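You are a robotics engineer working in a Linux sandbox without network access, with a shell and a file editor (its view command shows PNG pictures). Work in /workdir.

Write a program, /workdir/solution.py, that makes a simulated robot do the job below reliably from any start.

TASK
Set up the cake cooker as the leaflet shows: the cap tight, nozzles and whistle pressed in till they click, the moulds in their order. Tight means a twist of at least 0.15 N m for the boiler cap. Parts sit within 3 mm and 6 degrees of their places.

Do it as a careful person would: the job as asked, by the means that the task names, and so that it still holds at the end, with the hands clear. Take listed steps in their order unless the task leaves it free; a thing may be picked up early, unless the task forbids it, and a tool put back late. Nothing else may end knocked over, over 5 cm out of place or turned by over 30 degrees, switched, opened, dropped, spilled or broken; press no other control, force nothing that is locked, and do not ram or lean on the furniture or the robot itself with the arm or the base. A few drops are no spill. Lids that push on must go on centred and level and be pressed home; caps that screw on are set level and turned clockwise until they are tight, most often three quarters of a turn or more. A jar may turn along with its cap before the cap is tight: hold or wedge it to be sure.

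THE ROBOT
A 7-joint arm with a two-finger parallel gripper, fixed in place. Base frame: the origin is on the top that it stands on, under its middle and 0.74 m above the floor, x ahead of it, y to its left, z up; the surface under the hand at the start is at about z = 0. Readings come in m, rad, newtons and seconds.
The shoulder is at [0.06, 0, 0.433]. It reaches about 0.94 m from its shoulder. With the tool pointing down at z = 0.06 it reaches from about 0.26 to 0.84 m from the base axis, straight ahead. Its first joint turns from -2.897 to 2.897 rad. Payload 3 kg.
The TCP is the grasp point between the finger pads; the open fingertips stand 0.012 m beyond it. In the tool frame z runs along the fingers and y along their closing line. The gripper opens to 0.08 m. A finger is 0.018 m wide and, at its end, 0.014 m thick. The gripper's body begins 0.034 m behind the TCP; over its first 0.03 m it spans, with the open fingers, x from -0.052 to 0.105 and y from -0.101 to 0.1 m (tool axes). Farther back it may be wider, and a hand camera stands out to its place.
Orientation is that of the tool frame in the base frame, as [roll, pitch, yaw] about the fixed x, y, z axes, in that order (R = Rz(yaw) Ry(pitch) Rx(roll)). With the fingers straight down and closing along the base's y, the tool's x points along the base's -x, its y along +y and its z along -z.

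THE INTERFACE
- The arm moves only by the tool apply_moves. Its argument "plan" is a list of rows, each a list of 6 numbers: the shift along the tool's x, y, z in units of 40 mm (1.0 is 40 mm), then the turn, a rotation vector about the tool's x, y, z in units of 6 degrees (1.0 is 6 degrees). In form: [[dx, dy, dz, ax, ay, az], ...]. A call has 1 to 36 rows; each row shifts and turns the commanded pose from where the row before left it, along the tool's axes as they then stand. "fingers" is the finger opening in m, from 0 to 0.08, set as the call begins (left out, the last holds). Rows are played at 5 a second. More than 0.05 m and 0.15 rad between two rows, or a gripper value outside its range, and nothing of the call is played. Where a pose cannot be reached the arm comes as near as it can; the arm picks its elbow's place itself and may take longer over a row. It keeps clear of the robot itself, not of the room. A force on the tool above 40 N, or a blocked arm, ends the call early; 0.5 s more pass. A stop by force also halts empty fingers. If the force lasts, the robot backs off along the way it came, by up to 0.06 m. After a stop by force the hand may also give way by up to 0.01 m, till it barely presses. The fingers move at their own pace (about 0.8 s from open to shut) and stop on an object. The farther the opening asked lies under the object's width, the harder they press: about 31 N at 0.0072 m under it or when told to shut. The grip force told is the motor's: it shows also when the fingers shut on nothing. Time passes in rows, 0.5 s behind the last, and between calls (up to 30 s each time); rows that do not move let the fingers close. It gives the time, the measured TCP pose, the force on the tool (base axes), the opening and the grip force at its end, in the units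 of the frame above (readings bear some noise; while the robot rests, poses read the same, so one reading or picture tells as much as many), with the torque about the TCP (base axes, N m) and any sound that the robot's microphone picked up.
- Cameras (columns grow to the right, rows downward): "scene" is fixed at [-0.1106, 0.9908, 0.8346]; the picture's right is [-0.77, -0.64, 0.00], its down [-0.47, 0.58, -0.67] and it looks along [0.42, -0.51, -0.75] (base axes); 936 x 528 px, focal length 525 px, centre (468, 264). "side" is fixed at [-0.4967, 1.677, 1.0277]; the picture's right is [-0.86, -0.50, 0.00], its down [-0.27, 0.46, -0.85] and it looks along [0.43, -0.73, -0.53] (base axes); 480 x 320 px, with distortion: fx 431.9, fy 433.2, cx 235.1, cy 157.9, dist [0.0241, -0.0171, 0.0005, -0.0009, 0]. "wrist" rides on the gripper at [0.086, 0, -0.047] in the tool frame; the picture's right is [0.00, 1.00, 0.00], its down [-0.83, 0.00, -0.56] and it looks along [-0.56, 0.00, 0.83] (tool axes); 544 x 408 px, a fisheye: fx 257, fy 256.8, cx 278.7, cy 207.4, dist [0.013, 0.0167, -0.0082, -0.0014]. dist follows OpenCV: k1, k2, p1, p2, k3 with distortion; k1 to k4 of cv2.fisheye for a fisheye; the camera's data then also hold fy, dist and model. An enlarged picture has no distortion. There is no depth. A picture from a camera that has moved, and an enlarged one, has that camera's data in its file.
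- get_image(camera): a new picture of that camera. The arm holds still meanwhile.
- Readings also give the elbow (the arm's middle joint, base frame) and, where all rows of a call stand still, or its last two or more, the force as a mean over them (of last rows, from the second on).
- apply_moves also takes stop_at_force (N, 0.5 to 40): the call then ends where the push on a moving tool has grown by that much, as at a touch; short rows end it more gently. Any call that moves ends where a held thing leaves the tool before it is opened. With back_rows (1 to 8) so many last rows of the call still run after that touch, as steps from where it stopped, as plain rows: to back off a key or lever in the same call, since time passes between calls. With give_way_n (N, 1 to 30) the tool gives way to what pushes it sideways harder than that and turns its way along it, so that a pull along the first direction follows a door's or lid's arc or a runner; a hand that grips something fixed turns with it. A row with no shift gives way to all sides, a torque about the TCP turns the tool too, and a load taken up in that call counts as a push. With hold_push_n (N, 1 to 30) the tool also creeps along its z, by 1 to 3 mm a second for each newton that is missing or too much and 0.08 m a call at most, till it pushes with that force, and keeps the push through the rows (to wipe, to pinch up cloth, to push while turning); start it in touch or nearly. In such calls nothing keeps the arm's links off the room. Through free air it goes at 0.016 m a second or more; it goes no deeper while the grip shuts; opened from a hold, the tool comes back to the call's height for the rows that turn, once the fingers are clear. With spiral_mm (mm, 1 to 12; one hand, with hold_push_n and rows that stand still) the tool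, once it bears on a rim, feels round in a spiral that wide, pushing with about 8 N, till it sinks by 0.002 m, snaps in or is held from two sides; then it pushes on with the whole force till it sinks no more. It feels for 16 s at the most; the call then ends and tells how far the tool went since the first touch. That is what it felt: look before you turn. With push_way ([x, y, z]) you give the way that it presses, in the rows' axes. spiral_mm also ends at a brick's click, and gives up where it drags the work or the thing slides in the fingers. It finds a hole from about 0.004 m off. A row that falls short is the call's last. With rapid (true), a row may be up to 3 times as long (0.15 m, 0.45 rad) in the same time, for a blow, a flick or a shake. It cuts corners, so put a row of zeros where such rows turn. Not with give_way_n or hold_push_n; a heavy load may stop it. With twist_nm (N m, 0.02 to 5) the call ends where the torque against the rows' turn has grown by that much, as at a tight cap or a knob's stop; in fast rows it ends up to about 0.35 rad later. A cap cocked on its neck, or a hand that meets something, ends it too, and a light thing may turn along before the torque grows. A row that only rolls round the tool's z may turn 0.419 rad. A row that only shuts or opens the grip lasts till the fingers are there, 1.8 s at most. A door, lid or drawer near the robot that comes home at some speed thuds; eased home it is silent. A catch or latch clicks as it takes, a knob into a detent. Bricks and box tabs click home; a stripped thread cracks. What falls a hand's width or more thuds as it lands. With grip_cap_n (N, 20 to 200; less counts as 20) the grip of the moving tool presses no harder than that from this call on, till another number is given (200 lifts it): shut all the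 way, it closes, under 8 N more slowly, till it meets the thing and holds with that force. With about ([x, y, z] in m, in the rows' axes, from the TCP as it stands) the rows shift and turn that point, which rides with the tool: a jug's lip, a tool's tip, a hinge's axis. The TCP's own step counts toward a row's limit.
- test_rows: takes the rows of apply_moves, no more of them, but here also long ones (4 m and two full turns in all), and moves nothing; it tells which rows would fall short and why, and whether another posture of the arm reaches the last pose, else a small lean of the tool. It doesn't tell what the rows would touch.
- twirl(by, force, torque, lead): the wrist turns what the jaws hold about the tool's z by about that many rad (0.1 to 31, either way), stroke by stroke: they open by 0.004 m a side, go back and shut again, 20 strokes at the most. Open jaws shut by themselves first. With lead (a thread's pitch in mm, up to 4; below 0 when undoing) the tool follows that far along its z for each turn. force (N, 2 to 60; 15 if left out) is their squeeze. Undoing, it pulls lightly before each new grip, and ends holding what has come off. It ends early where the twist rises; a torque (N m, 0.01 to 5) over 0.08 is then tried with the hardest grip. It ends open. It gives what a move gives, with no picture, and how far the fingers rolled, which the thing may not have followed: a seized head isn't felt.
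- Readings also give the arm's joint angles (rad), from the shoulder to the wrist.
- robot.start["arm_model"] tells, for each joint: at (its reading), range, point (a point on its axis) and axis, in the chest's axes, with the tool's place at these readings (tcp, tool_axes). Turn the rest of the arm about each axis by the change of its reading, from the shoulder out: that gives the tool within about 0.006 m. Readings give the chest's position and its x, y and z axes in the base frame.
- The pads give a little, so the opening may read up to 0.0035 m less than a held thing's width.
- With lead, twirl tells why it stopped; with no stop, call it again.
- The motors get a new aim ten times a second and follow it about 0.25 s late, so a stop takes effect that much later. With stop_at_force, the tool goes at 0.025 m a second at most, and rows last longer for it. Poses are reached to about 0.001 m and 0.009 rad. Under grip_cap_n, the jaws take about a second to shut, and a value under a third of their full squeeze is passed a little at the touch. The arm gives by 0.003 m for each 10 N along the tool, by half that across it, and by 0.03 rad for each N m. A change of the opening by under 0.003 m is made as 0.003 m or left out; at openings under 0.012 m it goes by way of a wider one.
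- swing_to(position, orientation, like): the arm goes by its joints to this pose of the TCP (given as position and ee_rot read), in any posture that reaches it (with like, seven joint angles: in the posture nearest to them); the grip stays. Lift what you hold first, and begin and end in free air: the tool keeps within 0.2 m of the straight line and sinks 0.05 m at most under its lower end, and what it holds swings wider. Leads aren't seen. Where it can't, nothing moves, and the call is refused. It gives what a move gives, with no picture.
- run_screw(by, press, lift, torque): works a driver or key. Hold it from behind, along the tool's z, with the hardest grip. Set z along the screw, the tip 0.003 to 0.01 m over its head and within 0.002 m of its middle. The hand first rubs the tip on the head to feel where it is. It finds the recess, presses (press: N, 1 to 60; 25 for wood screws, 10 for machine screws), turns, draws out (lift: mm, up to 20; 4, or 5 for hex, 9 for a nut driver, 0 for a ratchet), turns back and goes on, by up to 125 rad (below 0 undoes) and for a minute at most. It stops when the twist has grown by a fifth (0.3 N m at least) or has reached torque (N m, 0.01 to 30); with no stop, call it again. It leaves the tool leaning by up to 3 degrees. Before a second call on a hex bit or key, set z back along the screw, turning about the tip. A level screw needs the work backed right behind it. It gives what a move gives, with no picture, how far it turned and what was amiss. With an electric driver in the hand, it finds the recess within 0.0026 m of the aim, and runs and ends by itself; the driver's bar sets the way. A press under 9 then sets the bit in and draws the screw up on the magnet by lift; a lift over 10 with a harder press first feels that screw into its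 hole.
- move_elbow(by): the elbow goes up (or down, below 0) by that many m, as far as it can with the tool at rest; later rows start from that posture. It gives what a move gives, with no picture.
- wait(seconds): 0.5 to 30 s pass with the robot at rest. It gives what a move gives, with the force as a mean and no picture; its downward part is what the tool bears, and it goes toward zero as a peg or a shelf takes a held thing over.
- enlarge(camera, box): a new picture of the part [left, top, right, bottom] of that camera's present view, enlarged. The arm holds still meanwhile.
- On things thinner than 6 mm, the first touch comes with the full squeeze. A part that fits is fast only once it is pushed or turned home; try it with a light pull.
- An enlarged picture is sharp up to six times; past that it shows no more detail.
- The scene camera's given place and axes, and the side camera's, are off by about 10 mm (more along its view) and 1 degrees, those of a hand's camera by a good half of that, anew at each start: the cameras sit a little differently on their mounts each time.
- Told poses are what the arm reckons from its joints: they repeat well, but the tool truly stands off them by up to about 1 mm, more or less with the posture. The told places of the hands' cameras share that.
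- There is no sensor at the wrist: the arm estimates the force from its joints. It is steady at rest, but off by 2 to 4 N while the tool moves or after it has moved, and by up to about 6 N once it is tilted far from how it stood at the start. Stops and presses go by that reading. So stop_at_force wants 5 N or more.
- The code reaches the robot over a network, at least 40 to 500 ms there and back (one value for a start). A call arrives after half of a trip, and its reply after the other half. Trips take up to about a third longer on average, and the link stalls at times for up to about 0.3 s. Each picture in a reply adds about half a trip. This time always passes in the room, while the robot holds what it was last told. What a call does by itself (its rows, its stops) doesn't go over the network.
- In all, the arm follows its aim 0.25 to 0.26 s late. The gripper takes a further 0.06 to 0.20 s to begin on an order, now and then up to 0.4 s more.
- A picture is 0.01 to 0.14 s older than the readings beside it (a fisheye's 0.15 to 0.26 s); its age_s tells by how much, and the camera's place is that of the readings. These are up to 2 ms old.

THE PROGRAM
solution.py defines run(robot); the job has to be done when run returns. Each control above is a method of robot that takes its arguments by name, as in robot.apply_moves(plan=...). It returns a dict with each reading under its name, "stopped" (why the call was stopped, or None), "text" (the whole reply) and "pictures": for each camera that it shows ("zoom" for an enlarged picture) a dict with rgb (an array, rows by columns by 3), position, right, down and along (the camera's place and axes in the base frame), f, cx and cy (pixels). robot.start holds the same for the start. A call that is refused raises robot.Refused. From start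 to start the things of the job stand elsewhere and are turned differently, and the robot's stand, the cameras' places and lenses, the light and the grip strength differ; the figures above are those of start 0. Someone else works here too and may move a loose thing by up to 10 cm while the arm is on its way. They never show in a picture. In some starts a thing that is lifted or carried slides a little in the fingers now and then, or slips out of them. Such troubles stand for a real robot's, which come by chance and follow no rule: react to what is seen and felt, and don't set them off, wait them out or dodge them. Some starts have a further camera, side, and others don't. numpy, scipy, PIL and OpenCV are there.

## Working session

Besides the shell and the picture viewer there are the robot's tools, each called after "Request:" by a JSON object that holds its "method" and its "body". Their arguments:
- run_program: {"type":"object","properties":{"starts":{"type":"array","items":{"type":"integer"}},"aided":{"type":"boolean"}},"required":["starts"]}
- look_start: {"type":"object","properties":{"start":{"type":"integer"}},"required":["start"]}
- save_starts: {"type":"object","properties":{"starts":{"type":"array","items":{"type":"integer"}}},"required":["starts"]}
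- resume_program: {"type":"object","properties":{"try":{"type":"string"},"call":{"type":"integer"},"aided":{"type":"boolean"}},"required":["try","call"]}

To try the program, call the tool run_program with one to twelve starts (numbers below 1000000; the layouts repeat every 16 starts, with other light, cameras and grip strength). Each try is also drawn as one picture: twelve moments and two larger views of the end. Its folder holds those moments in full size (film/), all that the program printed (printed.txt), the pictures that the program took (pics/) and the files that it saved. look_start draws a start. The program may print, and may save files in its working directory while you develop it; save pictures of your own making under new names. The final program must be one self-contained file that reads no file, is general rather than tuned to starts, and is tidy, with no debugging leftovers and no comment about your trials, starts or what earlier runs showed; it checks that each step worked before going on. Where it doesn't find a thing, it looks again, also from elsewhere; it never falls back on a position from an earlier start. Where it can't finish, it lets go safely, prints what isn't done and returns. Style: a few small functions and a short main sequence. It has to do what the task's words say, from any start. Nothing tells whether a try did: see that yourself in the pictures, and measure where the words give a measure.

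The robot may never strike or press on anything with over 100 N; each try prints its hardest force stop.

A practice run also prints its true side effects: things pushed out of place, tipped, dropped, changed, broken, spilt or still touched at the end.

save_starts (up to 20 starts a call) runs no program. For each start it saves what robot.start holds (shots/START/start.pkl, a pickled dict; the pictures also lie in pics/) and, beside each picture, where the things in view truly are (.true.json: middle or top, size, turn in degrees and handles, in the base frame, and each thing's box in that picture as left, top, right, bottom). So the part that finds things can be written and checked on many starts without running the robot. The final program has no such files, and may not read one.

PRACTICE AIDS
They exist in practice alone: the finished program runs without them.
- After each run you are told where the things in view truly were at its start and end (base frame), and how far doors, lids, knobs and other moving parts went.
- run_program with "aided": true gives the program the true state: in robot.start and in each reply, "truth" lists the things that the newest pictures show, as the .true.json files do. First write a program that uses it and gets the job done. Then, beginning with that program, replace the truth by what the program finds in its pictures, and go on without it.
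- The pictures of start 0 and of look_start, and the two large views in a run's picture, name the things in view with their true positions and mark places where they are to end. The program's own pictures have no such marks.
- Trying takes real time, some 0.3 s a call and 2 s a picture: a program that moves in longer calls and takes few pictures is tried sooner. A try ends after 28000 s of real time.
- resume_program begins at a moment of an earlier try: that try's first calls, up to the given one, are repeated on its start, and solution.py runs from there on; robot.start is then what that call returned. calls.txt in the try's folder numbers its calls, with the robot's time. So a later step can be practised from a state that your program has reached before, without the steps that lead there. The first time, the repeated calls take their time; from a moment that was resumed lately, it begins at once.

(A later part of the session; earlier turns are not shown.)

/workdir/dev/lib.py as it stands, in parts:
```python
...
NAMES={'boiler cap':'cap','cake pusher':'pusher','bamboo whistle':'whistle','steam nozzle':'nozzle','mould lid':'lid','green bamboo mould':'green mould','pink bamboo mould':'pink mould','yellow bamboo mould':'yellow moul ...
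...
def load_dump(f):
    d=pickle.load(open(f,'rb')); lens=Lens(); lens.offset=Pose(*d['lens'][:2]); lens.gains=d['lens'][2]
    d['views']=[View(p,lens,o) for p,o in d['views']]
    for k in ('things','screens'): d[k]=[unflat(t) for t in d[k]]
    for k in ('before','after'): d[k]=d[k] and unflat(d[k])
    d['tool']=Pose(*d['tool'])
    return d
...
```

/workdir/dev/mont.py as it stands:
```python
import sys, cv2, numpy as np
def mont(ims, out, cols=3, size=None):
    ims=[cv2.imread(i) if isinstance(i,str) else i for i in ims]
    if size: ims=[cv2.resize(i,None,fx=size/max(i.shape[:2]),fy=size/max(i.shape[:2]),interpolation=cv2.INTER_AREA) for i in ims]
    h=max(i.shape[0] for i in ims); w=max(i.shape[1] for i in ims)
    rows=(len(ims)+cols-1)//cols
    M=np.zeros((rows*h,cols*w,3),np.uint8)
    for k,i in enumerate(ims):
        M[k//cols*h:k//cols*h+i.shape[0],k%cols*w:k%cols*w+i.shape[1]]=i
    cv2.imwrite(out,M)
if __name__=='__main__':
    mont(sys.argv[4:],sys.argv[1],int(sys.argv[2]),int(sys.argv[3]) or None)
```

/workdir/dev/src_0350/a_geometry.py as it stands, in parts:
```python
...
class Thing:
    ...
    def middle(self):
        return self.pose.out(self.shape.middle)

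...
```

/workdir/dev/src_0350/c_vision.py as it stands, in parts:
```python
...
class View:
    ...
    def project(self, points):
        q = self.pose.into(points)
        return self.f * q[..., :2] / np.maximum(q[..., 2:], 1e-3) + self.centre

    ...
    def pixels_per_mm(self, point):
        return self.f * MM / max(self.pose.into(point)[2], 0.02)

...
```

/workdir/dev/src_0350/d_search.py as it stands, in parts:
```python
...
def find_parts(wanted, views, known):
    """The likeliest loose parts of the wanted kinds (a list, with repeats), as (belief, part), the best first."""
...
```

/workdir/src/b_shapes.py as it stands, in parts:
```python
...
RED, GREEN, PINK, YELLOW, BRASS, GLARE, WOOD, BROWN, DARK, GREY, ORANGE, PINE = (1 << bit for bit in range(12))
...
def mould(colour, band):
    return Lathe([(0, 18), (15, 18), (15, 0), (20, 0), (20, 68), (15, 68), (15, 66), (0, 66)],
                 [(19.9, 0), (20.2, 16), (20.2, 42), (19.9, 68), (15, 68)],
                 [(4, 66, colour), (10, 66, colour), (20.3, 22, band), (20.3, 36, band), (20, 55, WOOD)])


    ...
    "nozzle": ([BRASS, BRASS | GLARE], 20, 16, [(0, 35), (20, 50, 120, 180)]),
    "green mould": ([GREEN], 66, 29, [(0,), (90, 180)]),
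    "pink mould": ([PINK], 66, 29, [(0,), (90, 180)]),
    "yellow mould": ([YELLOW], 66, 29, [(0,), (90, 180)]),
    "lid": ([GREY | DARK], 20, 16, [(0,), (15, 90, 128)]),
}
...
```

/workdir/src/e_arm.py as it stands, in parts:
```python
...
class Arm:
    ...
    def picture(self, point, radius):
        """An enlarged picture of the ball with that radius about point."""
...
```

```bash
cd /workdir; cat src/f_table.py src/g_task.py
```

```text
# ---------------------------------------------------------------- keeping track of the table

class Table:
    """What is known of the things on the table, and the looking that keeps it up to date."""

    def __init__(self, arm):
        self.arm, self.lens = arm, Lens()
        self.furnishings, self.loose, self.hints, self.guesses = {}, [], [], []
        self.mounted, self.fastened, self.cap_turns = {}, set(), 0.0
        self.held = self.plan = None

    @property
    def boiler(self):
        """The boiler together with the parts that are on it."""
        return Thing("boiler", Group(BOILER.members + list(self.mounted.values()), BOILER.paint),
                     self.furnishings["boiler"].pose)

    def things(self, but=None):
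        fixed = [self.boiler if kind == "boiler" else thing for kind, thing in self.furnishings.items() if kind != but]
        return fixed + [part for part in self.loose if part is not but]

    def screens(self, but=None):
        """The things that may hide others."""
        return [thing for thing in self.things(but) if thing.kind not in ("board", "tray")]

    def missing(self):
        return lacking([step.kind for step in STEPS if step not in self.mounted], self.loose)

    def undone(self):
        return [step for step in STEPS if step not in (self.fastened if step.fastening else self.mounted)]

    def due(self):
        """The steps that may come next: those that the leaflet shows in the same panel as the first one undone."""
        undone = self.undone()
        return [step for step in undone if step.panel == undone[0].panel]

    def goal(self, step):
        return Pose(self.furnishings["boiler"].pose.out(np.r_[step.place, step.height] * MM), np.eye(3))

    def mount(self, step, pose):
        self.mounted[step] = Thing(step.kind, SHAPES[step.kind], self.furnishings["boiler"].pose.inverse() @ pose)

    def look(self, point, radius):
        return View(self.arm.picture(point, radius), self.lens, self.arm.opening)

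    def way_to(self, pose):
        return Terrain(self.things()).route(self.arm.pose, pose, self.arm.opening, self.held, self.arm.spin)

    def travel(self, pose):
        way = self.way_to(pose)
        for leg in (way[:1], way[1:-1], way[-1:]):
            if np.linalg.norm(leg[-1].p - self.arm.pose.p) > 2 * MM or len(leg) > 1:
                self.arm.move(*leg, step=0.03 if self.held else 0.045)

    def go_aloft(self):
        """Goes up into free air, straight or else outward and leaning; tells whether the arm had a way there."""
        bearing, *_, spin = polar(self.arm.pose, self.arm.spin)
        poses = [Pose(np.r_[self.arm.pose.p[:2], FREE_AIR], self.arm.pose.R)]
        poses += [from_polar(bearing + aside, radius, FREE_AIR, 0, lean, hand_spin)
                  for radius, lean in ((0.5, 0), (0.6, -0.5), (0.65, -0.9))
                  for hand_spin in (spin, MID_SPIN) for aside in (0, -0.4, 0.4)]
        for pose in poses:
            if self.arm.reaches(self.way_to(pose)):
                self.travel(pose)
                return True
        return False

    def untwist(self):
        """If the upper arm or the forearm has rolled far round, swings back into the plainest posture."""
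        if (abs(self.arm.joints[2]) > 1.4 or abs(self.arm.joints[4]) > 1.7) and self.go_aloft():
            log('untwist', np.round(self.arm.joints, 1), self.arm.pose.p.round(3))
            self.arm.swing(from_polar(polar(self.arm.pose)[0], 0.5, FREE_AIR, 0, 0, MID_SPIN))

    def views_of(self, target, distance, spins):
        """Pictures of the place about target, from those of several sides that the arm reaches."""
        views, terrain = [], Terrain(self.things())
        for spin in sorted(spins, reverse=bool(self.arm.spin > MID_SPIN)):
            pose = viewpoint(target, distance, spin)
            pose = pose.shifted(max(0.03 - terrain.headroom(pose.out(hand_points(80)), 24), 0) * UP)
            if self.arm.reaches(self.way_to(pose)):
                self.travel(pose)
                views.append(self.look(target, 0.6 * distance))
        return views

    def sweep(self, radius, bearings):
        """Pictures from high up, which need no knowledge of the table."""
        views = []
        self.go_aloft()
        self.arm.fingers(WIDEST)
        for bearing in bearings:
            target = SHOULDER * [1, 1, 0] + radius * heading(bearing)
            self.arm.swing(viewpoint(target, 0.52, 30))
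            self.arm.play([STILL])
            views.append(self.look(target + 0.05 * heading(bearing), 0.35))
        return views

    def find_again(self, kind, views):
        screens = self.screens(kind)
        thing = find_furnishing(kind, views, screens)
        log(kind, thing.pose.p.round(4), np.degrees(np.arctan2(thing.pose.R[1, 0], thing.pose.R[0, 0])).round(1), round(belief(thing, views, screens, 0.3), 2))
        if belief(thing, views, screens, 0.3) > (0.45 if kind == "leaflet" else 0.3):
            self.furnishings[kind] = thing

    def first_look(self):
        """Finds the large things, learns how the camera sits, and then finds the parts."""
        views = []
        for radius, bearings in SWEEPS:
            views += self.sweep(radius, bearings)
            self.lens.balance(views)
            for reaches in ((25, 15, 8, 4, 3, 2), (8, 4, 2, 1.5)):
                calibrate([find_furnishing("boiler", views)], views, reaches)
            for kind in FURNISHINGS:
                self.find_again(kind, views)
            if len(self.furnishings) == len(FURNISHINGS):
                break
        else:
            raise Lost(f"can't find the {lacking(list(FURNISHINGS), self.furnishings.values())[0]}")
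        for kind, distance, spins in (("tray", 0.33, (-170, -20)), ("board", 0.32, (-170, -50, 70)),
                                      ("boiler", 0.26, (-170, -80, 10, 90))):
            views += self.views_of(self.furnishings[kind].middle * [1, 1, 1.5], distance, spins)
        boiler, board = calibrate([self.furnishings["boiler"], self.furnishings["board"]], views, (5, 3, 2, 1.5, 1, 1))
        self.furnishings.update(boiler=boiler, board=board)
        for kind in ("leaflet", "tray"):
            self.furnishings[kind] = fit(self.furnishings[kind], views, self.screens(kind), ON_TABLE, (8, 4, 2))
        log('lens', (self.lens.offset.p / MM).round(1), np.degrees(Rotation.from_matrix(self.lens.offset.R).as_rotvec()).round(2), boiler.pose.p.round(4))
        self.take_stock(views)

    def take_stock(self, views, aim=None):
        """Forgets the parts that the pictures don't bear out, and looks in them for those that are missing.

        A doubtful find counts only where the pictures were aimed; elsewhere it is a hint where to look next.
        """
        save('stock', self, views)
        gone = [part for part in self.loose if refuted(part, views, self.screens(part))]
        for part in gone: log('refuted', part.kind, part.middle.round(3))
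        self.loose, self.hints = [part for part in self.loose if part not in gone], []
        for score, part in find_parts(self.missing(), views, self.things()):
            aimed_at = aim is not None and np.linalg.norm((part.middle - aim)[:2]) < 0.05
            log('found', part.kind, part.middle.round(4), round(part.tilt), round(score, 2), aimed_at)
            if score > (0.42 if aimed_at else SURE):
                self.loose.append(part)
            else:
                self.hints.append(part.middle)
                self.guesses.append((score, part))
        self.hints += [part.middle for part in gone]
        if self.missing(): log('LACKING', self.missing())

    def look_about(self, place):
        """Looks at a place from several sides, and brings all that is known of it up to date."""
        log('look about', place.round(3))
        self.arm.fingers(WIDEST)
        aim = place * [1, 1, 0] + (floor_under(place, self.things()) + 0.02) * UP
        views = self.views_of(aim, 0.28, (-170, -50, 70))
        if not views:
            return
        if exposure(self.boiler, views, self.screens("boiler")) > 1.2:
            self.track_boiler(views, (10, 5, 3, 2, 1))
        for kind, thing in self.furnishings.items():
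            if refuted(self.boiler if kind == "boiler" else thing, views, self.screens(kind), 0.25):
                self.find_again(kind, views)
        for step in [step for step in self.mounted if step not in self.fastened]:
            if not (step is CAP and self.cap_turns):
                self.verify(step, views)
        self.take_stock(views, aim)

    def search(self):
        """Looks from place to place till no part is missing; with no place left, falls back on its best guesses."""
        sweeps, visited = list(SWEEPS), []
        spare = [self.furnishings[kind].middle for kind in ("boiler", "board", "tray")]
        while self.missing():
            hints = [hint for hint in self.hints if all(np.linalg.norm(hint - other) > 0.04 for other in visited)]
            if hints and len(visited) < 8:
                visited.append(hints[0])
                self.look_about(hints[0])
            elif sweeps and (len(sweeps) == len(SWEEPS) or not spare):
                self.take_stock(self.sweep(*sweeps.pop(0)))
            elif spare:
                self.look_about(spare.pop(0))
            else:
                break
        for score, part in sorted(self.guesses, key=lambda guess: -guess[0]):
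            if score > 0.38 and part.kind in self.missing() and not any(overlap(part, other) for other in self.loose):
                self.loose.append(part)
        self.guesses = []

    def verify(self, step, views):
        """Takes a part off the list of mounted ones if the pictures show that it isn't in its place."""
        kept = self.mounted.pop(step)
        part, screens = kept.at(self.goal(step)), self.screens()
        seen = fit(part, views, screens, HELD, (4, 2, 1.5, 1, 1))
        log('verify', step.kind, ((seen.pose.p - part.pose.p) / MM).round(1), round(seen.tilt, 1), round(belief(seen, views, screens), 2), round(exposure(part, views, screens), 2))
        if belief(seen, views, screens) > 0.5 and exposure(part, views, screens) > 0.8 and not in_place(seen, part.pose):
            self.loose.append(seen)
        elif not refuted(seen, views, screens):
            self.mounted[step] = kept

    def track_boiler(self, views, reaches, held=()):
        """Brings the boiler's place up to date; tells whether it is still about where it was."""
        screens = self.screens("boiler") + list(held)
        boiler = fit(self.boiler, views, screens, ON_TABLE, reaches)
        log('boiler', ((boiler.pose.p - self.boiler.pose.p) / MM).round(2), round(belief(boiler, views, screens, 0.01), 2))
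        if belief(boiler, views, screens, 0.01) < 0.28:
            return False
        self.furnishings["boiler"] = self.furnishings["boiler"].at(boiler.pose)
        return True

    def examine(self, part, screens, slack):
        """The part as a close picture shows it, or None if it isn't about there."""
        view = self.look(part.middle, part.shape.reach + 0.025)
        fits = [fit(part, [view], screens, slack, (15, 6, 3, 2, 1.5, 1, 0.7, 0.7)[first:]) for first in (3, 1, 0)]
        seen = max(fits, key=lambda thing: belief(thing, [view], screens))
        save('examine', self, [view], part, seen, screens)
        log('examine', part.kind, ((seen.middle - part.middle) / MM).round(2), 'tilt', round(part.tilt, 1), round(seen.tilt, 1), 'belief', round(belief(seen, [view], screens), 2))
        return seen if belief(seen, [view], screens) > 0.35 else None


SWEEPS = [(0.44, np.linspace(1.4, -1.2, 6)), (0.56, np.linspace(-1.8, 1.8, 8))]


def exposure(thing, views, screens):
    """In how many whole pictures thing shows, all told."""
    return sum(sketch(thing, view, screens)[3] ** 2 for view in views)


def refuted(thing, views, screens, least=0.35):
    return (exposure(thing, views, screens) > 0.6
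            and belief(fit(thing, views, screens, LEVEL, (3, 2)), views, screens) < least)


def in_place(part, goal):
    """Whether part sits well; a mould has to stand straight enough to take its lid."""
    return np.linalg.norm(part.pose.p - goal.p) < 3 * MM and part.tilt < (2 if part.kind in MOULDS else 5)


# ---------------------------------------------------------------- handling the parts

def carried(tool, start, end):
    """The tool pose that goes with a part from one pose to another, without turning about the part's axis."""
    spin = Rotation.align_vectors(end.axis, start.axis)[0].as_matrix()
    return Pose(end.p + spin @ (tool.p - start.p), spin @ tool.R)


def make_room(table, part, goal):
    """A neighbour that keeps the hand from part, and the plan for setting it aside."""
    for other in table.loose:
        rest = [thing for thing in table.things(part) if thing is not other]
        in_the_way = 0 < np.linalg.norm(other.middle - part.middle) < 0.15 and (
            plan_direct(table.arm, part, goal, rest) or plan_aside(table.arm, part, goal, rest))
        if in_the_way and (plan := plan_aside(table.arm, other, goal, table.things(other))):
            return other, plan
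    table.loose.remove(part)
    raise Trouble(f"no grip on the {part.kind} fits", part.middle)


def choose(table):
    """A step that is due, a part and a plan: into its place if that can be, else aside, else making room for it."""
    stuck, awkward = [], []
    for step in table.due():
        goal = table.goal(step)
        parts = sorted((part for part in table.loose if part.kind == step.kind),
                       key=lambda part: np.linalg.norm(part.middle - goal.p))
        for planner, part in itertools.product((plan_direct, plan_aside), parts):
            plan = planner(table.arm, part, goal, table.things(part))
            if plan and (not plan.aside or plan.cost < 6):
                return step, part, plan
            (awkward if plan else stuck).append((step, part, plan))
    if awkward:
        return min(awkward, key=lambda choice: choice[2].cost)
    if not stuck:
        raise Lost(f"can't find a {table.due()[0].kind}")
    step, part, _ = stuck[0]
    return step, *make_room(table, part, table.goal(step))


def approach(table):
    """Brings the open hand over a part and looks at it closely; gives the step, the part and the plan for it."""
    for _ in range(3):
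        step, part, plan = choose(table)
        table.arm.fingers(plan.opening)
        table.travel(backed_off(plan.take).shifted(0.04 * UP))
        seen = table.examine(part, table.screens(part), RESTING if 5 < part.tilt < 175 else LEVEL)
        table.loose.remove(part)
        if seen is None:
            break
        table.loose.append(seen)
        take = carried(plan.take, part.pose, seen.pose)
        if np.linalg.norm(take.p - plan.take.p) < 4 * MM and angle_between(take.axis, plan.take.axis) < 6:
            if table.arm.reaches([backed_off(take), take]):
                return step, seen, plan._replace(take=take)
    raise Trouble(f"the {part.kind} isn't where it was", part.middle)


def check_grip(arm, width):
    if not -4 * MM < arm.opening - width < 2.5 * MM:
        raise Trouble("the part isn't in the fingers as it should be")


def reach_down(arm, pose):
    """Slides the open fingers over a part, ready to stop at a touch."""
    arm.move(backed_off(pose))
    arm.settle(backed_off(pose))
    if arm.feel(pose, force=8) and np.linalg.norm(arm.pose.p - pose.p) > 3 * MM:
        raise Trouble("the hand meets something")
    arm.settle(pose)


def pick_up(table, part, plan):
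    """Grips a part and lifts it a little. For setting it aside, any hold on it will do."""
    arm = table.arm
    reach_down(arm, plan.take)
    arm.fingers(0)
    table.loose.remove(part)
    width = max(arm.opening, 10 * MM) if plan.aside else plan.width
    check_grip(arm, width)
    table.held, table.plan = plan.held, plan
    arm.play(rows_along([arm.pose, arm.pose.shifted(0.03 * UP)], 0.01))
    check_grip(arm, width)


def let_go(table):
    arm = table.arm
    arm.fingers(arm.opening + PLAY)
    table.held = None
    arm.move(backed_off(arm.pose), backed_off(arm.pose).shifted(0.035 * UP))


def put_down(table, pose):
    """Lowers the held part till it bears, about at that tool pose, and lets go of it."""
    table.travel(pose.shifted(0.035 * UP))
    if table.arm.feel(pose.shifted(-6 * MM * UP), force=6, step=3 * MM):
        table.arm.move(table.arm.pose.shifted(MM * UP))
    let_go(table)


def line_up(table, step):
    """Looks at the held part and the boiler; gives the tool pose that has the part in its place."""
    arm = table.arm
    check_grip(arm, table.plan.width)
    seen = table.examine(table.held.at(arm.pose @ table.held.pose), [], HELD)
    if seen is None:
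        raise Trouble(f"can't see how the {step.kind} sits in the fingers")
    table.held = seen.at(arm.pose.inverse() @ seen.pose)
    view = table.look(table.furnishings["boiler"].pose.out(np.r_[step.place, SOCKET_TOP] * MM), 0.1)
    save('boiler', table, [view], table.boiler, table.boiler, [seen])
    if not table.track_boiler([view], (6, 3, 2, 1.5, 1, 1), [seen]):
        raise Trouble("the boiler isn't where it was", table.boiler.middle)
    return carried(arm.pose, seen.pose, table.goal(step))


def can_place(table, step, home):
    """Whether the hand has room and reach to set its part down at this tool pose."""
    give, terrain = table.plan.give, Terrain(table.things(), table.goal(step).p)
    as_planned = np.linalg.norm(home.p - give.p) < 5 * MM and angle_between(home.axis, give.axis) < 5
    return ((as_planned or terrain.crowding(home, table.arm.opening + PLAY) < np.inf)
            and table.arm.reaches([home.shifted(0.03 * UP), home]))


def other_side(table, step):
    """Another tool pose from which the part, held as it now is, goes into its place."""
    goal, arm = table.goal(step), table.arm
    for _, give in hand_poses([goal], table.held.pose.inverse(), Terrain(table.things(), goal.p), arm.opening + PLAY):
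        if arm.reaches(table.way_to(give.shifted(0.05 * UP)) + leeway(give)):
            log('other side', polar(give).round(2))
            return give
    raise Trouble(f"the {step.kind} has slid too far in the fingers")


def lower_into_place(arm, step, home):
    """Lowers the held part till it bears, and presses it in if it is to click; tells whether it is home."""
    depth = step.depth * MM
    arm.settle(home.shifted((depth + 4 * MM) * UP))
    arm.sounds = ""
    bears = arm.feel(home.shifted(-6 * MM * UP), force=7, step=2 * MM)
    log('lowered', bears, ((arm.pose.p - home.p) / MM).round(1))
    if step.fastening != "click":
        return bears and arm.pose.p[2] - home.p[2] < 3.5 * MM
    for force in (25, 33):
        if not arm.sounds and arm.pose.p[2] - home.p[2] < depth + 2 * MM:
            arm.feel(Pose(np.r_[arm.pose.p[:2], home.p[2] - 0.012], home.R), force=force, step=1.5 * MM)
            log('pressed', ((arm.pose.p - home.p) / MM).round(1), arm.sounds)
    return bool(arm.sounds) and arm.pose.p[2] - home.p[2] < 3.5 * MM


def put_in_place(table, step):
    """Sets the held part into its place, lets go, and looks whether it sits well."""
    arm, hover, part = table.arm, (step.depth + 16) * MM * UP, table.held
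    nudges = itertools.chain([0 * UP], itertools.cycle(1.5 * MM * heading(np.radians([0, 180, 90, 270]))))
    table.travel(table.plan.give.shifted(hover + 0.025 * UP))
    for _ in range(9):
        home = line_up(table, step)
        if not can_place(table, step, home):
            table.plan = table.plan._replace(give=other_side(table, step))
            table.travel(table.plan.give.shifted(hover + 0.025 * UP))
        elif np.linalg.norm(home.p + hover - arm.pose.p) > 5 * MM:
            arm.move(home.shifted(hover))
        elif lower_into_place(arm, step, home.shifted(next(nudges))):
            break
        else:
            arm.move(home.shifted(hover))
    else:
        raise Trouble(f"the {step.kind} doesn't go into its place")
    let_go(table)
    seen = table.examine(part.at(table.goal(step)), table.screens(), HELD)
    table.mount(step, table.goal(step))
    if step.fastening == "click":
        table.fastened.add(step)
    if seen is None or not in_place(seen, table.goal(step)):
        raise Trouble(f"the {step.kind} doesn't seem to sit well")


def turn_cap(table, stroke, gently):
    """Grips the cap, turns it through the poses and lets it go again.

    Gives the twist that fell away as the fingers opened, and whether a rising twist has cut the turn short.
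    """
    arm = table.arm
    arm.fingers(0)
    check_grip(arm, CAP_WIDTH)
    start = arm.pose
    if gently:
        stopped = arm.play(rows_along([start, *stroke], sweep=0.03) + [STILL] * 4)
    else:
        stopped = arm.play(rows_along([start, *stroke], sweep=0.1), twist_nm=TIGHT_TWIST)
    twist = arm.reply["torque"][2]
    table.cap_turns += Rotation.from_matrix(start.R.T @ arm.pose.R).magnitude() / (2 * np.pi)
    arm.fingers(CAP_WIDTH + PLAY)
    log('stroke', gently, stopped, round(table.cap_turns, 2), round(twist - arm.reply["torque"][2], 2), arm.reply['grip_force'], arm.sounds)
    return twist - arm.reply["torque"][2], stopped


def tighten(table):
    """Turns the cap down by quarter turns; where it resists, goes on by a few degrees and measures the twist."""
    arm, ring = table.arm, plan_stroke(table.arm, table.goal(CAP), table.things())

    def sunk(pose, further=0.0):
        return pose.shifted(-min((table.cap_turns + further) * THREAD_PITCH, THREAD_LENGTH) * UP)

    arm.fingers(CAP_WIDTH + PLAY)
    table.travel(backed_off(ring[0]))
    reach_down(arm, sunk(ring[0]))
    resists = False
    for _ in range(20):
        if resists:
            twists = (turn_cap(table, [sunk(pose)], gently=True)[0] for pose in ring[1:5])
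            if any(twist > TIGHT_TWIST for twist in twists):
                table.mount(CAP, sunk(table.goal(CAP)))
                table.fastened.add(CAP)
                return let_go(table)
        stroke = [sunk(pose, i * STROKE_STEP / 360) for i, pose in enumerate(ring[1:], 1)]
        resists = not resists and (turn_cap(table, stroke, gently=False)[1] or table.cap_turns > 2.2)
        reached = np.argmin([angle_between(pose.R[:, 1], arm.pose.R[:, 1]) for pose in ring])
        arm.move(*[sunk(pose) for pose in ring[reached::-1]])
        arm.settle(sunk(ring[0]))
    raise Trouble("the cap doesn't get tight")


def take_next_step(table):
    table.untwist()
    if CAP in table.mounted and CAP not in table.fastened:
        return tighten(table)
    step, part, plan = approach(table)
    pick_up(table, part, plan)
    if plan.aside:
        put_down(table, plan.give)
        raise Trouble(f"the {part.kind} had to be set aside first")
    put_in_place(table, step)


def free_hand(table):
    """Puts back what is still in the fingers, and lifts the hand clear."""
    arm = table.arm
    arm.play([STILL] * 2)
    if table.held and arm.opening > 5 * MM:
        table.untwist()
        take = table.plan.take
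        put_down(table, carried(take, take @ table.held.pose, take @ table.plan.held.pose))
    elif table.held or arm.pose.p[2] < 0.25:
        with contextlib.suppress(Trouble):
            let_go(table)
    table.untwist()


def assemble(table):
    """Works through the steps, and looks again after every setback and at the end."""
    doubt, setbacks = None, collections.Counter()
    table.search()
    while doubt is not None or table.undone():
        try:
            if doubt is not None:
                free_hand(table)
                table.look_about(doubt)
                table.search()
                doubt = None
            else:
                log('STEP', table.undone()[0].kind, 't', table.arm.reply['t'], 'cpu', round(time.process_time()))
                take_next_step(table)
                doubt = None if table.undone() else table.boiler.middle
        except Trouble as trouble:
            log('TROUBLE', trouble, table.arm.pose.p.round(3), 't', table.arm.reply['t'])
            setbacks[len(table.undone())] += 1
            if max(setbacks.values()) > 12 or isinstance(trouble, Lost):
                raise
            doubt = table.arm.pose.p if trouble.place is None else trouble.place


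def run(robot):
    table = Table(Arm(robot))
    try:
        table.first_look()
        assemble(table)
    except Trouble as trouble:
        print(f"Gave up: {trouble}. Not done:", ", ".join(step.kind for step in table.undone()))
        with contextlib.suppress(Trouble):
            free_hand(table)
    else:
        print("The cake cooker is set up.")
```

```bash
cd /workdir; cp -r src dev/src_0500; cat dev/data.py; cat dev/t9.py; cat dev/v13.py; cat dev/lib.py; cat probes/drop.py; ls runs | tail -20
```

```text
exec(open('/workdir/dev/lib.py').read())
def layout_truth(s):
    return true_things([json.load(open(g))['things'] for g in glob.glob(f'/workdir/shots/{s%16}/pics/*.true.json')])
def pics_views(folder,lens):
    out=[]
    for g in sorted(glob.glob(folder+'/pics/*_zoom.json')):
        j=json.load(open(g)); j={k:np.array(v) if isinstance(v,list) else v for k,v in j.items()}
        j['rgb']=cv2.imread(g[:-5]+'.png')[:,:,::-1].copy(); out.append(View(j,lens,0.08))
    return out
FOLDERS=sorted(glob.glob('/workdir/runs/014_*')+glob.glob('/workdir/runs/015_*'))
def start_of(f): return int(f.split('start')[1].split('/')[0])
# edge blend: finder scores and fit errors over saved dumps.  usage: LUM CHR
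exec(open('/workdir/dev/data.py').read())
cv2.setNumThreads(1)
LUM=CHR=0
W=[s.kind for s in STEPS]
def match(p,T):
    t=min([t for t in T if t.kind==p.kind],key=lambda t:np.linalg.norm(t.middle-p.middle))
    return np.linalg.norm(t.middle-p.middle)<0.007 and abs(p.tilt-t.true_tilt)<9,t
def job(f):
    d=load_dump(f); T=layout_truth(start_of(f)); F=[t for t in d['things'] if t.kind in FURNISHINGS]
    R=find_parts(W if 'd001' in f else ['pusher'],d['views'],F)
    good=[(p.kind[-6:]+('T' if p.tilt>20 else ''),s,np.linalg.norm((p.middle-match(p,T)[1].middle)[:2])/MM) for s,p in R if match(p,T)[0]]
    false=max([s for s,q in find_parts.candidates if np.linalg.norm(match(q,T)[1].middle-q.middle)>0.012]+[0])
    return good,false,[round(belief(t,d['views'],[o for o in F if o is not t and o.kind in('boiler','leaflet')],0.3),2) for t in F] if 'd001' in f else None
files=sorted(glob.glob('/workdir/runs/01[78]_*/d001_stock.pkl'))+['/workdir/runs/%s_stock.pkl'%n for n in('018_start89/d002','018_start87/d002','017_start71/d002','018_start87/d016','018_start87/d017')]
with multiprocessing.Pool(2) as p: R=p.map(job,files,1)
G=[g for r in R for g in r[0]]; print('LUM,CHR',LUM,CHR,'found',len(G),'false',np.sort([r[1] for r in R])[-4:].round(2),'furn',np.min([r[2] for r in R if r[2]],0))
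print('  ',' '.join(f"{k}:{len(a)} s{a[:,0].min():.2f}/{a[:,0].mean():.2f} e{a[:,1].mean():.1f}/{a[:,1].max():.1f}" for k in sorted({g[0] for g in G}) for a in [np.array([g[1:] for g in G if g[0]==k])]))
exec(open('/workdir/dev/data.py').read())
ims=[]
for name,pl in (('025_start208/d055',(0.317,0.318,0.035)),('025_start208/d056',(0.317,0.318,0.035)),('025_start197/d064',(0.285,0.333,0.101)),('025_start200/d071',(0.354,0.257,0.101)),('025_start206/d079',(0.351,0.172,0.101))):
    d=load_dump(glob.glob('/workdir/runs/'+name+'*')[0])
    print(name,[(t['name'],t['centre'],t['tilt']) for v in d['views'][:1] for t in v.picture['truth'] if np.linalg.norm(np.array(t['centre'])-pl)<0.02])
    ims+=crops(d['views'],np.array(pl),[],0.07,300)[:3]
mont(ims,'/workdir/dev/m.png',5)
import glob, pickle, json, sys, time, os
sys.path.insert(0,'/workdir/dev')
exec(''.join(open(f).read() for f in sorted(glob.glob('/workdir/src/*.py'))))
from mont import mont
NAMES={'boiler cap':'cap','cake pusher':'pusher','bamboo whistle':'whistle','steam nozzle':'nozzle','mould lid':'lid','green bamboo mould':'green mould','pink bamboo mould':'pink mould','yellow bamboo mould':'yellow mould'}
RIGS={'cake boiler':('boiler',BOILER),'nozzle board':('board',BOARD),'mould tray':('tray',TRAY),'cake cooker leaflet':('leaflet',LEAFLET)}
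def true_things(lists):
    seen={}
    for l in lists:
        for t in l or []: seen[(t['name'],tuple(np.round(t['centre'],2)))]=t
    out=[]
    for t in seen.values():
        c=np.array(t['centre']); Rz=turn(UP*np.radians(t['yaw']))
        if t['name'] in RIGS:
            k,sh=RIGS[t['name']]; p=c*[1,1,0]
            if k=='leaflet': p=p-Rz[:,1]*0.0965
            th=Thing(k,sh,Pose(p,Rz))
        elif t['name'] in NAMES:
            k=NAMES[t['name']]; th=Thing(k,SHAPES[k],Pose(c-SHAPES[k].middle,np.eye(3)))
        else: continue
        th.true_tilt=t['tilt']; out.append(th)
    return out
def draw(view,things,scale=1.0,others=True,col=(255,0,0)):
    im=cv2.resize(view.picture['rgb'][:,:,::-1],None,fx=scale,fy=scale,interpolation=cv2.INTER_CUBIC)
    for t in things:
        p,_=t.outline(view.eye); p=p[view.shows(p,[o for o in things if o is not t] if others else ())]
        for u in (view.project(p)+0.5)*scale-0.5: cv2.circle(im,(int(u[0]*16),int(u[1]*16)),12,col,-1,cv2.LINE_AA,4)
    return im
def load_survey(f):
    D=pickle.load(open(f,'rb')); lens=Lens(); views=[View(v['zoom'],lens,0.08) for v in D['views']]; lens.balance(views)
    s=int(f.split('start')[1].split('/')[0])%16
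    tr=[D['start'].get('truth')]+[v['truth'] for v in D['views']]+[json.load(open(g))['things'] for g in glob.glob(f'/workdir/shots/{s}/pics/*.true.json')]
    return D,views,true_things(tr)
def load_cal(f):
    D,views,T=load_survey(f); p,R,fs=pickle.load(open('/workdir/dev/cal.pkl','rb'))[f]; views[0].lens.offset=Pose(p,R)
    return D,views,T,[Thing(k,FURNISHINGS[k],Pose(p,R)) for k,p,R in fs]
def unflat(f):
    k,p,R,extra=f
    sh=Group(BOILER.members+[Thing(a,SHAPES[a],Pose(b,c)) for a,b,c in extra],BOILER.paint) if k=='boiler' else FURNISHINGS.get(k) or SHAPES[k]
    return Thing(k,sh,Pose(p,R))
def load_dump(f):
    d=pickle.load(open(f,'rb')); lens=Lens(); lens.offset=Pose(*d['lens'][:2]); lens.gains=d['lens'][2]
    d['views']=[View(p,lens,o) for p,o in d['views']]
    for k in ('things','screens'): d[k]=[unflat(t) for t in d[k]]
    for k in ('before','after'): d[k]=d[k] and unflat(d[k])
    d['tool']=Pose(*d['tool'])
    return d
def log(*a): pass
def save(*a): pass
def crops(views,point,things=(),half=0.06,size=330):
    out=[]
    for v in views:
        if not v.inside(v.project(point)) or v.pose.into(point)[2]<0.03: continue
        r=half/MM*v.pixels_per_mm(point); k=size/2/r
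        im=draw(v,things,k); c=(v.project(point)*k).astype(int); P=size
        out.append(np.pad(im,((P,P),(P,P),(0,0)))[c[1]+P-size//2:c[1]+P+size//2,c[0]+P-size//2:c[0]+P+size//2])
    return out


# dev probe: lets go of some parts on the way, once each
_rng = None
_todo = None
def _travel(self, pose, old=Table.travel):
    global _rng, _todo
    if _rng is None:
        seed = int(abs(self.arm.robot.start['pictures']['scene']['position'][0]) * 1e6)
        _rng = np.random.default_rng(seed)
        _todo = {'lid', str(_rng.choice(MOULDS)), str(_rng.choice(['cap', 'whistle'])), str(_rng.choice(['cap', 'pusher'] + MOULDS))}
        log('todo', _todo)
    if self.held and self.held.kind in _todo and not self.plan.aside:
        _todo.remove(self.held.kind)
        way = self.way_to(pose)
        k = int(_rng.integers(1, len(way) - 1))
        self.arm.move(*way[:k], step=0.03)
        rows = rows_along([self.arm.pose, way[k]], 0.03)
        self.arm.play(rows, fingers=0.08)
        self.arm.fingers(0)
        raise Trouble('DROPPED ' + self.held.kind)
    return old(self, pose)
Table.travel = _travel
022_start152
022_start156
023_start161
023_start163
023_start165
023_start170
023_start171
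023_start173
024_start163
024_start170
024_start176
024_start178
024_start180
024_start182
025_start195
025_start197
025_start200
025_start204
025_start206
025_start208
```

```bash
cd /workdir; grep -v '^      \.' runs/025_start208/log.txt | grep -n -i -E "pink|TROUBLE|dump" | head -90; cat dev/t5.py
```

```text
1:   todo {'green mould', 'whistle', 'lid', 'pink mould'}
7:   dump 1 stock
10:   found pink mould [0.3809 0.0404 0.0378] 0 0.86 False
22:   dump 2 examine
24:   dump 3 examine
26:   dump 4 boiler
28:   TROUBLE the boiler isn't where it was [0.314 0.331 0.156] t 122.1
32:   dump 5 stock
37:   dump 6 examine
39:   dump 7 examine
41:   dump 8 boiler
43:   dump 9 examine
45:   dump 10 boiler
48:   dump 11 examine
63:   dump 12 examine
65:   TROUBLE DROPPED whistle [0.238 0.478 0.227] t 391.8
68:   dump 13 stock
72:   dump 14 examine
74:   TROUBLE the whistle had to be set aside first [0.318 0.634 0.086] t 455.0
76:   dump 15 stock
80:   dump 16 examine
82:   dump 17 examine
84:   dump 18 boiler
86:   dump 19 examine
88:   dump 20 boiler
92:   dump 21 examine
96:   dump 22 examine
98:   dump 23 examine
100:   dump 24 boiler
102:   dump 25 examine
104:   dump 26 boiler
107:   dump 27 examine
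111:   dump 28 examine
113:   dump 29 examine
115:   dump 30 boiler
117:   dump 31 examine
119:   dump 32 boiler
123:   dump 33 examine
127:   dump 34 examine
129:   dump 35 examine
131:   dump 36 boiler
133:   dump 37 examine
135:   dump 38 boiler
139:   dump 39 examine
143:   dump 40 examine
145:   dump 41 examine
147:   dump 42 boiler
149:   dump 43 examine
151:   dump 44 boiler
155:   dump 45 examine
159:   dump 46 examine
161:   TROUBLE DROPPED green mould [0.309 0.335 0.247] t 727.8
165:   dump 47 stock
169:   dump 48 examine
171:   dump 49 examine
173:   dump 50 boiler
175:   dump 51 examine
177:   dump 52 boiler
180:   dump 53 examine
182:   STEP pink mould t 800.4 cpu 74
183:   plan pink mould False 0.59 [0.13 0.32 0.06 0.11 0.33 0.31] [1.31 0.4  0.16 0.13 0.32 0.38] 0.05 top_holds
184:   dump 54 examine
185:   examine pink mould [ 0.12 -0.31  0.63] tilt 0.0 0.0 belief 0.92
186:   TROUBLE DROPPED pink mould [0.164 0.39  0.246] t 832.0
191:   dump 55 stock
192:   found pink mould [0.3174 0.3176 0.0331] 0 0.62 False
193:   STEP pink mould t 852.1 cpu 80
194:   plan pink mould False 0.21 [0.89 0.41 0.06 0.11 0.13 0.69] [1.31 0.4  0.16 0.06 0.16 0.38] 0.05 top_holds
195:   dump 56 examine
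196:   examine pink mould [-0.1  -0.42  1.24] tilt 0.0 0.0 belief 0.44
197:   dump 57 examine
198:   examine pink mould [-0.88  0.14  0.35] tilt 0.3 1.5 belief 0.28
199:   TROUBLE can't see how the pink mould sits in the fingers [0.163 0.389 0.216] t 886.5
204:   dump 58 stock
205:   found pink mould [0.317  0.3183 0.0332] 0 0.59 False
206:   STEP pink mould t 919.3 cpu 85
207:   plan pink mould False 0.28 [0.89 0.41 0.06 0.13 0.11 0.86] [1.31 0.4  0.16 0.06 0.16 0.38] 0.05 top_holds
208:   dump 59 examine
209:   examine pink mould [ 0.27 -0.26  0.84] tilt 0.0 0.0 belief 0.42
210:   dump 60 examine
211:   examine pink mould [-0.14 -0.42  0.76] tilt 0.2 1.4 belief 0.27
212:   TROUBLE can't see how the pink mould sits in the fingers [0.164 0.39  0.215] t 954.1
218:   dump 61 stock
219:   found pink mould [0.3175 0.3189 0.0333] 0 0.62 False
220:   STEP pink mould t 994.0 cpu 91
221:   plan pink mould False 0.2 [0.89 0.41 0.06 0.11 0.13 0.69] [1.31 0.4  0.16 0.06 0.16 0.38] 0.05 top_holds
222:   dump 62 examine
223:   examine pink mould [ 0.14 -0.28  0.98] tilt 0.0 0.0 belief 0.42
224:   dump 63 examine
225:   examine pink mould [-0.58 -0.08  0.43] tilt 0.4 2.2 belief 0.29
exec(open('/workdir/dev/data.py').read())
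cv2.setNumThreads(1)
W=[s.kind for s in STEPS]
def match(p,T):
    t=min([t for t in T if t.kind==p.kind],key=lambda t:np.linalg.norm(t.middle-p.middle))
    return np.linalg.norm(t.middle-p.middle)<0.007 and abs(p.tilt-t.true_tilt)<9,t
def job(f):
    d=load_dump(f); T=layout_truth(start_of(f)); F=[t for t in d['things'] if t.kind in FURNISHINGS]; t0=time.time()
    R=find_parts(W,d['views'],F); P=[p for _,p in R]; [setattr(p,'score',s) for s,p in R]; good=[p for p in P if match(p,T)[0]]
    line=f'{f[14:-10]} {time.time()-t0:.0f}s ok={len(good)} '
    line+=' '.join(f'{p.kind[:3]}{p.score:.2f}' for p in sorted(good,key=lambda p:p.score)[:3])
    line+=' |'+''.join(f' BAD {p.kind[:3]} {p.score:.2f} t{p.tilt:.0f}/{match(p,T)[1].true_tilt} d{np.linalg.norm(match(p,T)[1].middle-p.middle)/MM:.0f}' for p in P if p not in good)
    if 'd001' in f: line+=''.join(f' MISS {t.kind[:3]} t{t.true_tilt} {t.middle.round(2)}' for t in T if t.kind in SHAPES and not any(match(p,T)[1] is t for p in good))
    rej=[(s,q) for s,q in sorted(find_parts.candidates,key=lambda c:-c[0]) if not match(q,T)[0]][:2]
    return line+' | false '+' '.join(f'{q.kind[:3]}{s:.2f} t{q.tilt:.0f} d{np.linalg.norm(match(q,T)[1].middle-q.middle)/MM:.0f}' for s,q in rej)
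files=[g for a in sys.argv[1:] for g in sorted(glob.glob('/workdir/runs/'+a))]
with multiprocessing.Pool(2) as p:
    for l in p.imap(job,files): print(l,flush=True)
```

```bash
cd /workdir; python3 - <<'E'
import re
p='src/b_shapes.py'; s=open(p).read()
s=s.replace("""                 [(19.9, 0), (20.2, 16), (20.2, 42), (19.9, 68), (15, 68)],
                 [(4, 66, colour), (10, 66, colour), (20.3, 22, band), (20.3, 36, band), (20, 55, WOOD)])""",
"""                 [(15, 0), (19.9, 0), (20.2, 16), (20.2, 42), (19.9, 68), (15, 68)],
                 [(4, 66, colour), (10, 66, colour), (20.3, 22, band), (20.3, 36, band), (20, 55, WOOD),
                  (15, 6, WOOD | BROWN)])""")
s=s.replace("66, 29, [(0,), (90, 180)])","66, 29, [(0, 180), (90,)])")
open(p,'w').write(s)
E
cat > dev/t10.py <<'E'
exec(open('/workdir/dev/data.py').read())
cv2.setNumThreads(1)
kind=sys.argv[1].replace('_',' ')
NM={v:k for k,v in NAMES.items()}
for n in sys.argv[2:]:
    d=load_dump(glob.glob('/workdir/runs/'+n+'*')[0]); t0=time.time()
    tr={(tuple(np.round(t['centre'],3)),t['tilt']) for v in d['views'] for t in v.picture['truth'] if t['name']==NM[kind]}
    known=[t for t in d['things'] if t.kind!=kind or kind in('lid','nozzle')]
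    R=find_parts([kind],d['views'],known)
    print(n,len(d['views']),f'{time.time()-t0:.1f}s',[(np.array(a).tolist(),b) for a,b in tr])
    for s,q in sorted(find_parts.candidates,key=lambda c:-c[0])[:5]: print('    ',round(s,2),q.middle.round(3),round(q.tilt))
E
OMP_NUM_THREADS=1 python3 dev/t10.py pink_mould 025_start208/d055 025_start208/d058 025_start208/d061 025_start208/d001
```

```text
025_start208/d055 3 1.3s [([0.317, 0.317, 0.034], 180)]
     0.8 [0.317 0.318 0.033] 180
     0.62 [0.317 0.318 0.033] 0
     0.19 [0.24  0.314 0.12 ] 180
     0.13 [0.242 0.313 0.119] 0
     0.13 [0.248 0.062 0.038] 180
025_start208/d058 3 1.2s []
     0.81 [0.317 0.318 0.033] 180
     0.59 [0.317 0.318 0.033] 0
     0.21 [0.24  0.314 0.12 ] 180
     0.17 [0.242 0.313 0.118] 0
     0.09 [0.245 0.132 0.036] 180
025_start208/d061 3 1.2s [([0.317, 0.318, 0.034], 180)]
     0.8 [0.318 0.319 0.033] 180
     0.62 [0.317 0.319 0.033] 0
     0.18 [0.24  0.314 0.119] 180
     0.14 [0.248 0.062 0.038] 180
     0.1 [0.242 0.314 0.118] 0
025_start208/d001 15 1.8s [([0.38, 0.04, 0.038], 0)]
     0.86 [0.381 0.04  0.038] 0
     0.49 [0.381 0.04  0.038] 180
     0.15 [0.295 0.581 0.045] 180
```

```bash
cd /workdir; OMP_NUM_THREADS=1 python3 dev/t10.py lid 025_start197/d064 025_start200/d071 025_start206/d079
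```

```text
025_start197/d064 3 6.7s [([0.285, 0.333, 0.101], 127), ([0.25, 0.02, 0.023], 0), ([0.25, -0.06, 0.023], 0)]
     0.26 [0.495 0.534 0.024] 12
     0.25 [0.496 0.534 0.024] 14
     0.24 [0.5   0.537 0.021] 89
     0.19 [0.498 0.538 0.019] 0
     0.19 [0.498 0.538 0.019] 0
025_start200/d071 3 4.5s [([0.25, -0.11, 0.023], 0), ([0.354, 0.257, 0.101], 127), ([0.25, -0.03, 0.023], 0)]
     0.25 [0.293 0.323 0.106] 89
     0.2 [0.302 0.319 0.101] 0
     0.2 [0.302 0.319 0.101] 0
     0.12 [0.286 0.321 0.024] 90
     0.1 [0.108 0.205 0.015] 129
025_start206/d079 3 4.0s [([0.25, -0.08, 0.023], 0), ([0.25, -0.16, 0.023], 0), ([0.351, 0.172, 0.101], 127)]
     0.21 [0.289 0.335 0.023] 10
     0.21 [0.303 0.334 0.024] 91
     0.17 [0.287 0.335 0.024] 13
     0.16 [0.295 0.339 0.017] 132
     0.16 [0.293 0.337 0.019] 0
```

```bash
cd /workdir; cat > dev/v14.py <<'E'
exec(open('/workdir/dev/data.py').read())
ims=[]
for name,pl in (('025_start197/d064',(0.285,0.333,0.101)),('025_start200/d071',(0.354,0.257,0.101)),('025_start206/d079',(0.351,0.172,0.101))):
    d=load_dump(glob.glob('/workdir/runs/'+name+'*')[0])
    row=[];row2=[]
    for v in d['views']:
        im=v.picture['rgb'][:,:,::-1].copy(); c=v.colours
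        m=np.zeros_like(im); m[(c&GREY)>0]=(128,128,128); m[(c&DARK)>0]=(0,0,255); m[((c&DARK)>0)&((c&GREY)>0)]=(0,255,255)
        u=v.project(np.array(pl)).astype(int); r=int(70*v.pixels_per_mm(np.array(pl)))
        for a,l in ((im,row),(m,row2)):
            a=np.pad(a,((r,r),(r,r),(0,0)))[u[1]:u[1]+2*r,u[0]:u[0]+2*r]; l.append(cv2.resize(a,(220,220)))
    ims+=row+row2
mont(ims,'/workdir/dev/m.png',6)
E
python3 dev/v14.py
```

```text
(no output)
```

View /workdir/dev/m.png

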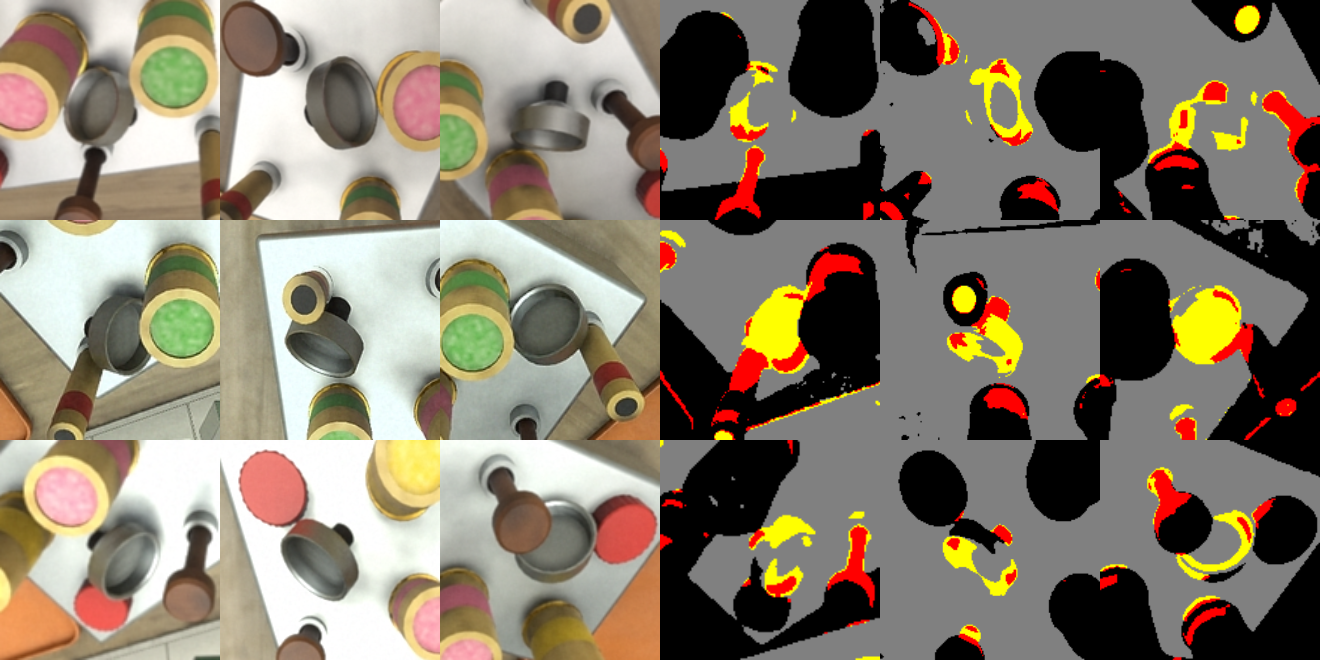

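```bash
cd /workdir; sed -i 's/"lid": (\[GREY | DARK\], 20, 16/"lid": ([GREY | DARK, DARK], 20, 16/' src/b_shapes.py; OMP_NUM_THREADS=1 python3 dev/t10.py lid 025_start197/d064 025_start200/d071 025_start206/d079; cat dev/mc.py
```

```text
025_start197/d064 3 5.1s [([0.285, 0.333, 0.101], 127), ([0.25, 0.02, 0.023], 0), ([0.25, -0.06, 0.023], 0)]
     0.41 [-0.133  0.692  0.016] 125
     0.41 [-0.134  0.693  0.016] 126
     0.26 [0.495 0.534 0.024] 12
     0.25 [0.496 0.534 0.024] 14
     0.24 [0.5   0.537 0.021] 89
025_start200/d071 3 5.4s [([0.25, -0.11, 0.023], 0), ([0.354, 0.257, 0.101], 127), ([0.25, -0.03, 0.023], 0)]
     0.69 [0.355 0.256 0.101] 126
     0.41 [0.715 0.558 0.016] 128
     0.41 [0.357 0.255 0.1  ] 127
     0.34 [0.714 0.56  0.016] 128
     0.33 [0.355 0.255 0.107] 90
025_start206/d079 3 3.2s [([0.25, -0.08, 0.023], 0), ([0.25, -0.16, 0.023], 0), ([0.351, 0.172, 0.101], 127)]
     0.21 [-0.184  0.613  0.016] 124
     0.17 [-0.183  0.615  0.024] 22
     0.16 [-0.184  0.615  0.024] 21
     0.16 [0.35  0.126 0.095] 125
     0.15 [-0.171  0.602  0.024] 89
# Monte Carlo of the planner on dropped parts: python3 dev/mc.py SEED0 N [kinds]
exec(open('/workdir/dev/data.py').read())
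np.set_printoptions(suppress=True,linewidth=200,precision=3)
class A:
    pose=from_polar(0.7,0.5,0.3,0,0,-0.8); spin=-0.8
    def reaches(s,p): return True
TILTS={'cap':[0,180,180,90],'whistle':[90],'pusher':[84],'nozzle':[35,180,120,180],'lid':[0,128,128],**dict.fromkeys(MOULDS,[90])}
SETTLE={55:35,25:0,100:90,20:0,40:0}
MOVED=os.environ.get('MOVED')
def full_truth(s):
    T=layout_truth(s)
    for g in glob.glob(f'/workdir/runs/*_start*/d001_stock.pkl'):
        if int(g.split('start')[1].split('/')[0])%16==s and len([t for t in T if t.kind in FURNISHINGS])<4:
            T+=[t for t in load_dump(g)['things'] if t.kind in FURNISHINGS and t.kind not in [u.kind for u in T]]
    return T
def case(seed,kinds):
    rng=np.random.default_rng(seed); s=int(rng.integers(16)); T=full_truth(s)
    tb=Table(A()); tb.furnishings={t.kind:t for t in T if t.kind in FURNISHINGS}; tb.loose=[t for t in T if t.kind in SHAPES]
    steps=[st for st in STEPS if not kinds or st.kind.split()[-1] in kinds]; target=steps[rng.integers(len(steps))]
    for st in STEPS:
        c=[p for p in tb.loose if p.kind==st.kind]
        if not c: return None
        p=min(c,key=lambda p:np.linalg.norm(p.middle-tb.goal(st).p)); tb.loose.remove(p)
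        if st==target: break
        tb.mount(st,tb.goal(st)); tb.fastened.add(st)
    tilt=int(rng.choice(TILTS[st.kind]))
    if MOVED: tilt={'whistle':90,'pusher':84,'nozzle':35}.get(st.kind,0)
    for _ in range(200):
        pl=p.middle+(tb.goal(st).p-p.middle)*rng.random()**2+rng.normal(0,0.035,3)
        if MOVED: pl=p.middle+heading(rng.random()*6.283)*rng.uniform(0.04,0.1)
        pl[2]=floor_under(pl,tb.things())
        part=resting(st.kind,pl,tilt,rng.random()*6.283); sk=part.skin(0.004)
        if all(t.distance(sk).min()>-0.7*MM for t in tb.things()) and all(abs(floor_under(q,tb.things())-pl[2])<0.02 for q in sk[::40]) and ROBOT_STAND.distance(sk).min()>0: break
    tb.loose.append(part)
    return s,tb,st,part,tilt
if __name__=='__main__':
  for seed in (range(int(sys.argv[1]),int(sys.argv[1])+int(sys.argv[2])) if ',' not in sys.argv[1] else eval(sys.argv[1])):
    c=case(seed,sys.argv[3:])
    if not c: continue
    s,tb,st,part,tilt=c; out=[]; t0=time.time(); where=part.middle; ok='FAIL'
    for _ in range(7):
        try: step,q,plan=choose(tb)
        except Trouble as e: out.append(str(e)); break
        tb.loose.remove(q); out.append(f"{'*' if q is part else q.kind[:4]}{'a' if plan.aside else 'd'}{plan.cost:.1f}{'R' if plan.aside and all(not np.allclose(h.grip.inverse().R,plan.held.pose.R) or not np.allclose(h.grip.inverse().p,plan.held.pose.p) for h in waist_holds(q.kind)) else ''}")
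        if not plan.aside:
            tb.mount(step,tb.goal(step)); tb.fastened.add(step)
            if q is part: ok='ok'; break
        else:
            m=q.at(plan.give@plan.held.pose); t=min(WAISTS[q.kind][2]+(q.tilt,),key=lambda t:abs(t-m.tilt)); t=SETTLE.get(t,t)
            pl=m.pose.out(UP*MARKS[q.kind][2 if t else 1]*MM); pl[2]=floor_under(pl,tb.things()); n=resting(q.kind,pl,t,np.arctan2(m.pose.axis[1],m.pose.axis[0])); tb.loose.append(n); out[-1]+=f'>{t:.0f}'
            if q is part: part=n
    print(ok,seed,'L',s,st.kind,tilt,where,' '.join(out),f'{time.time()-t0:.0f}s',flush=True)
```

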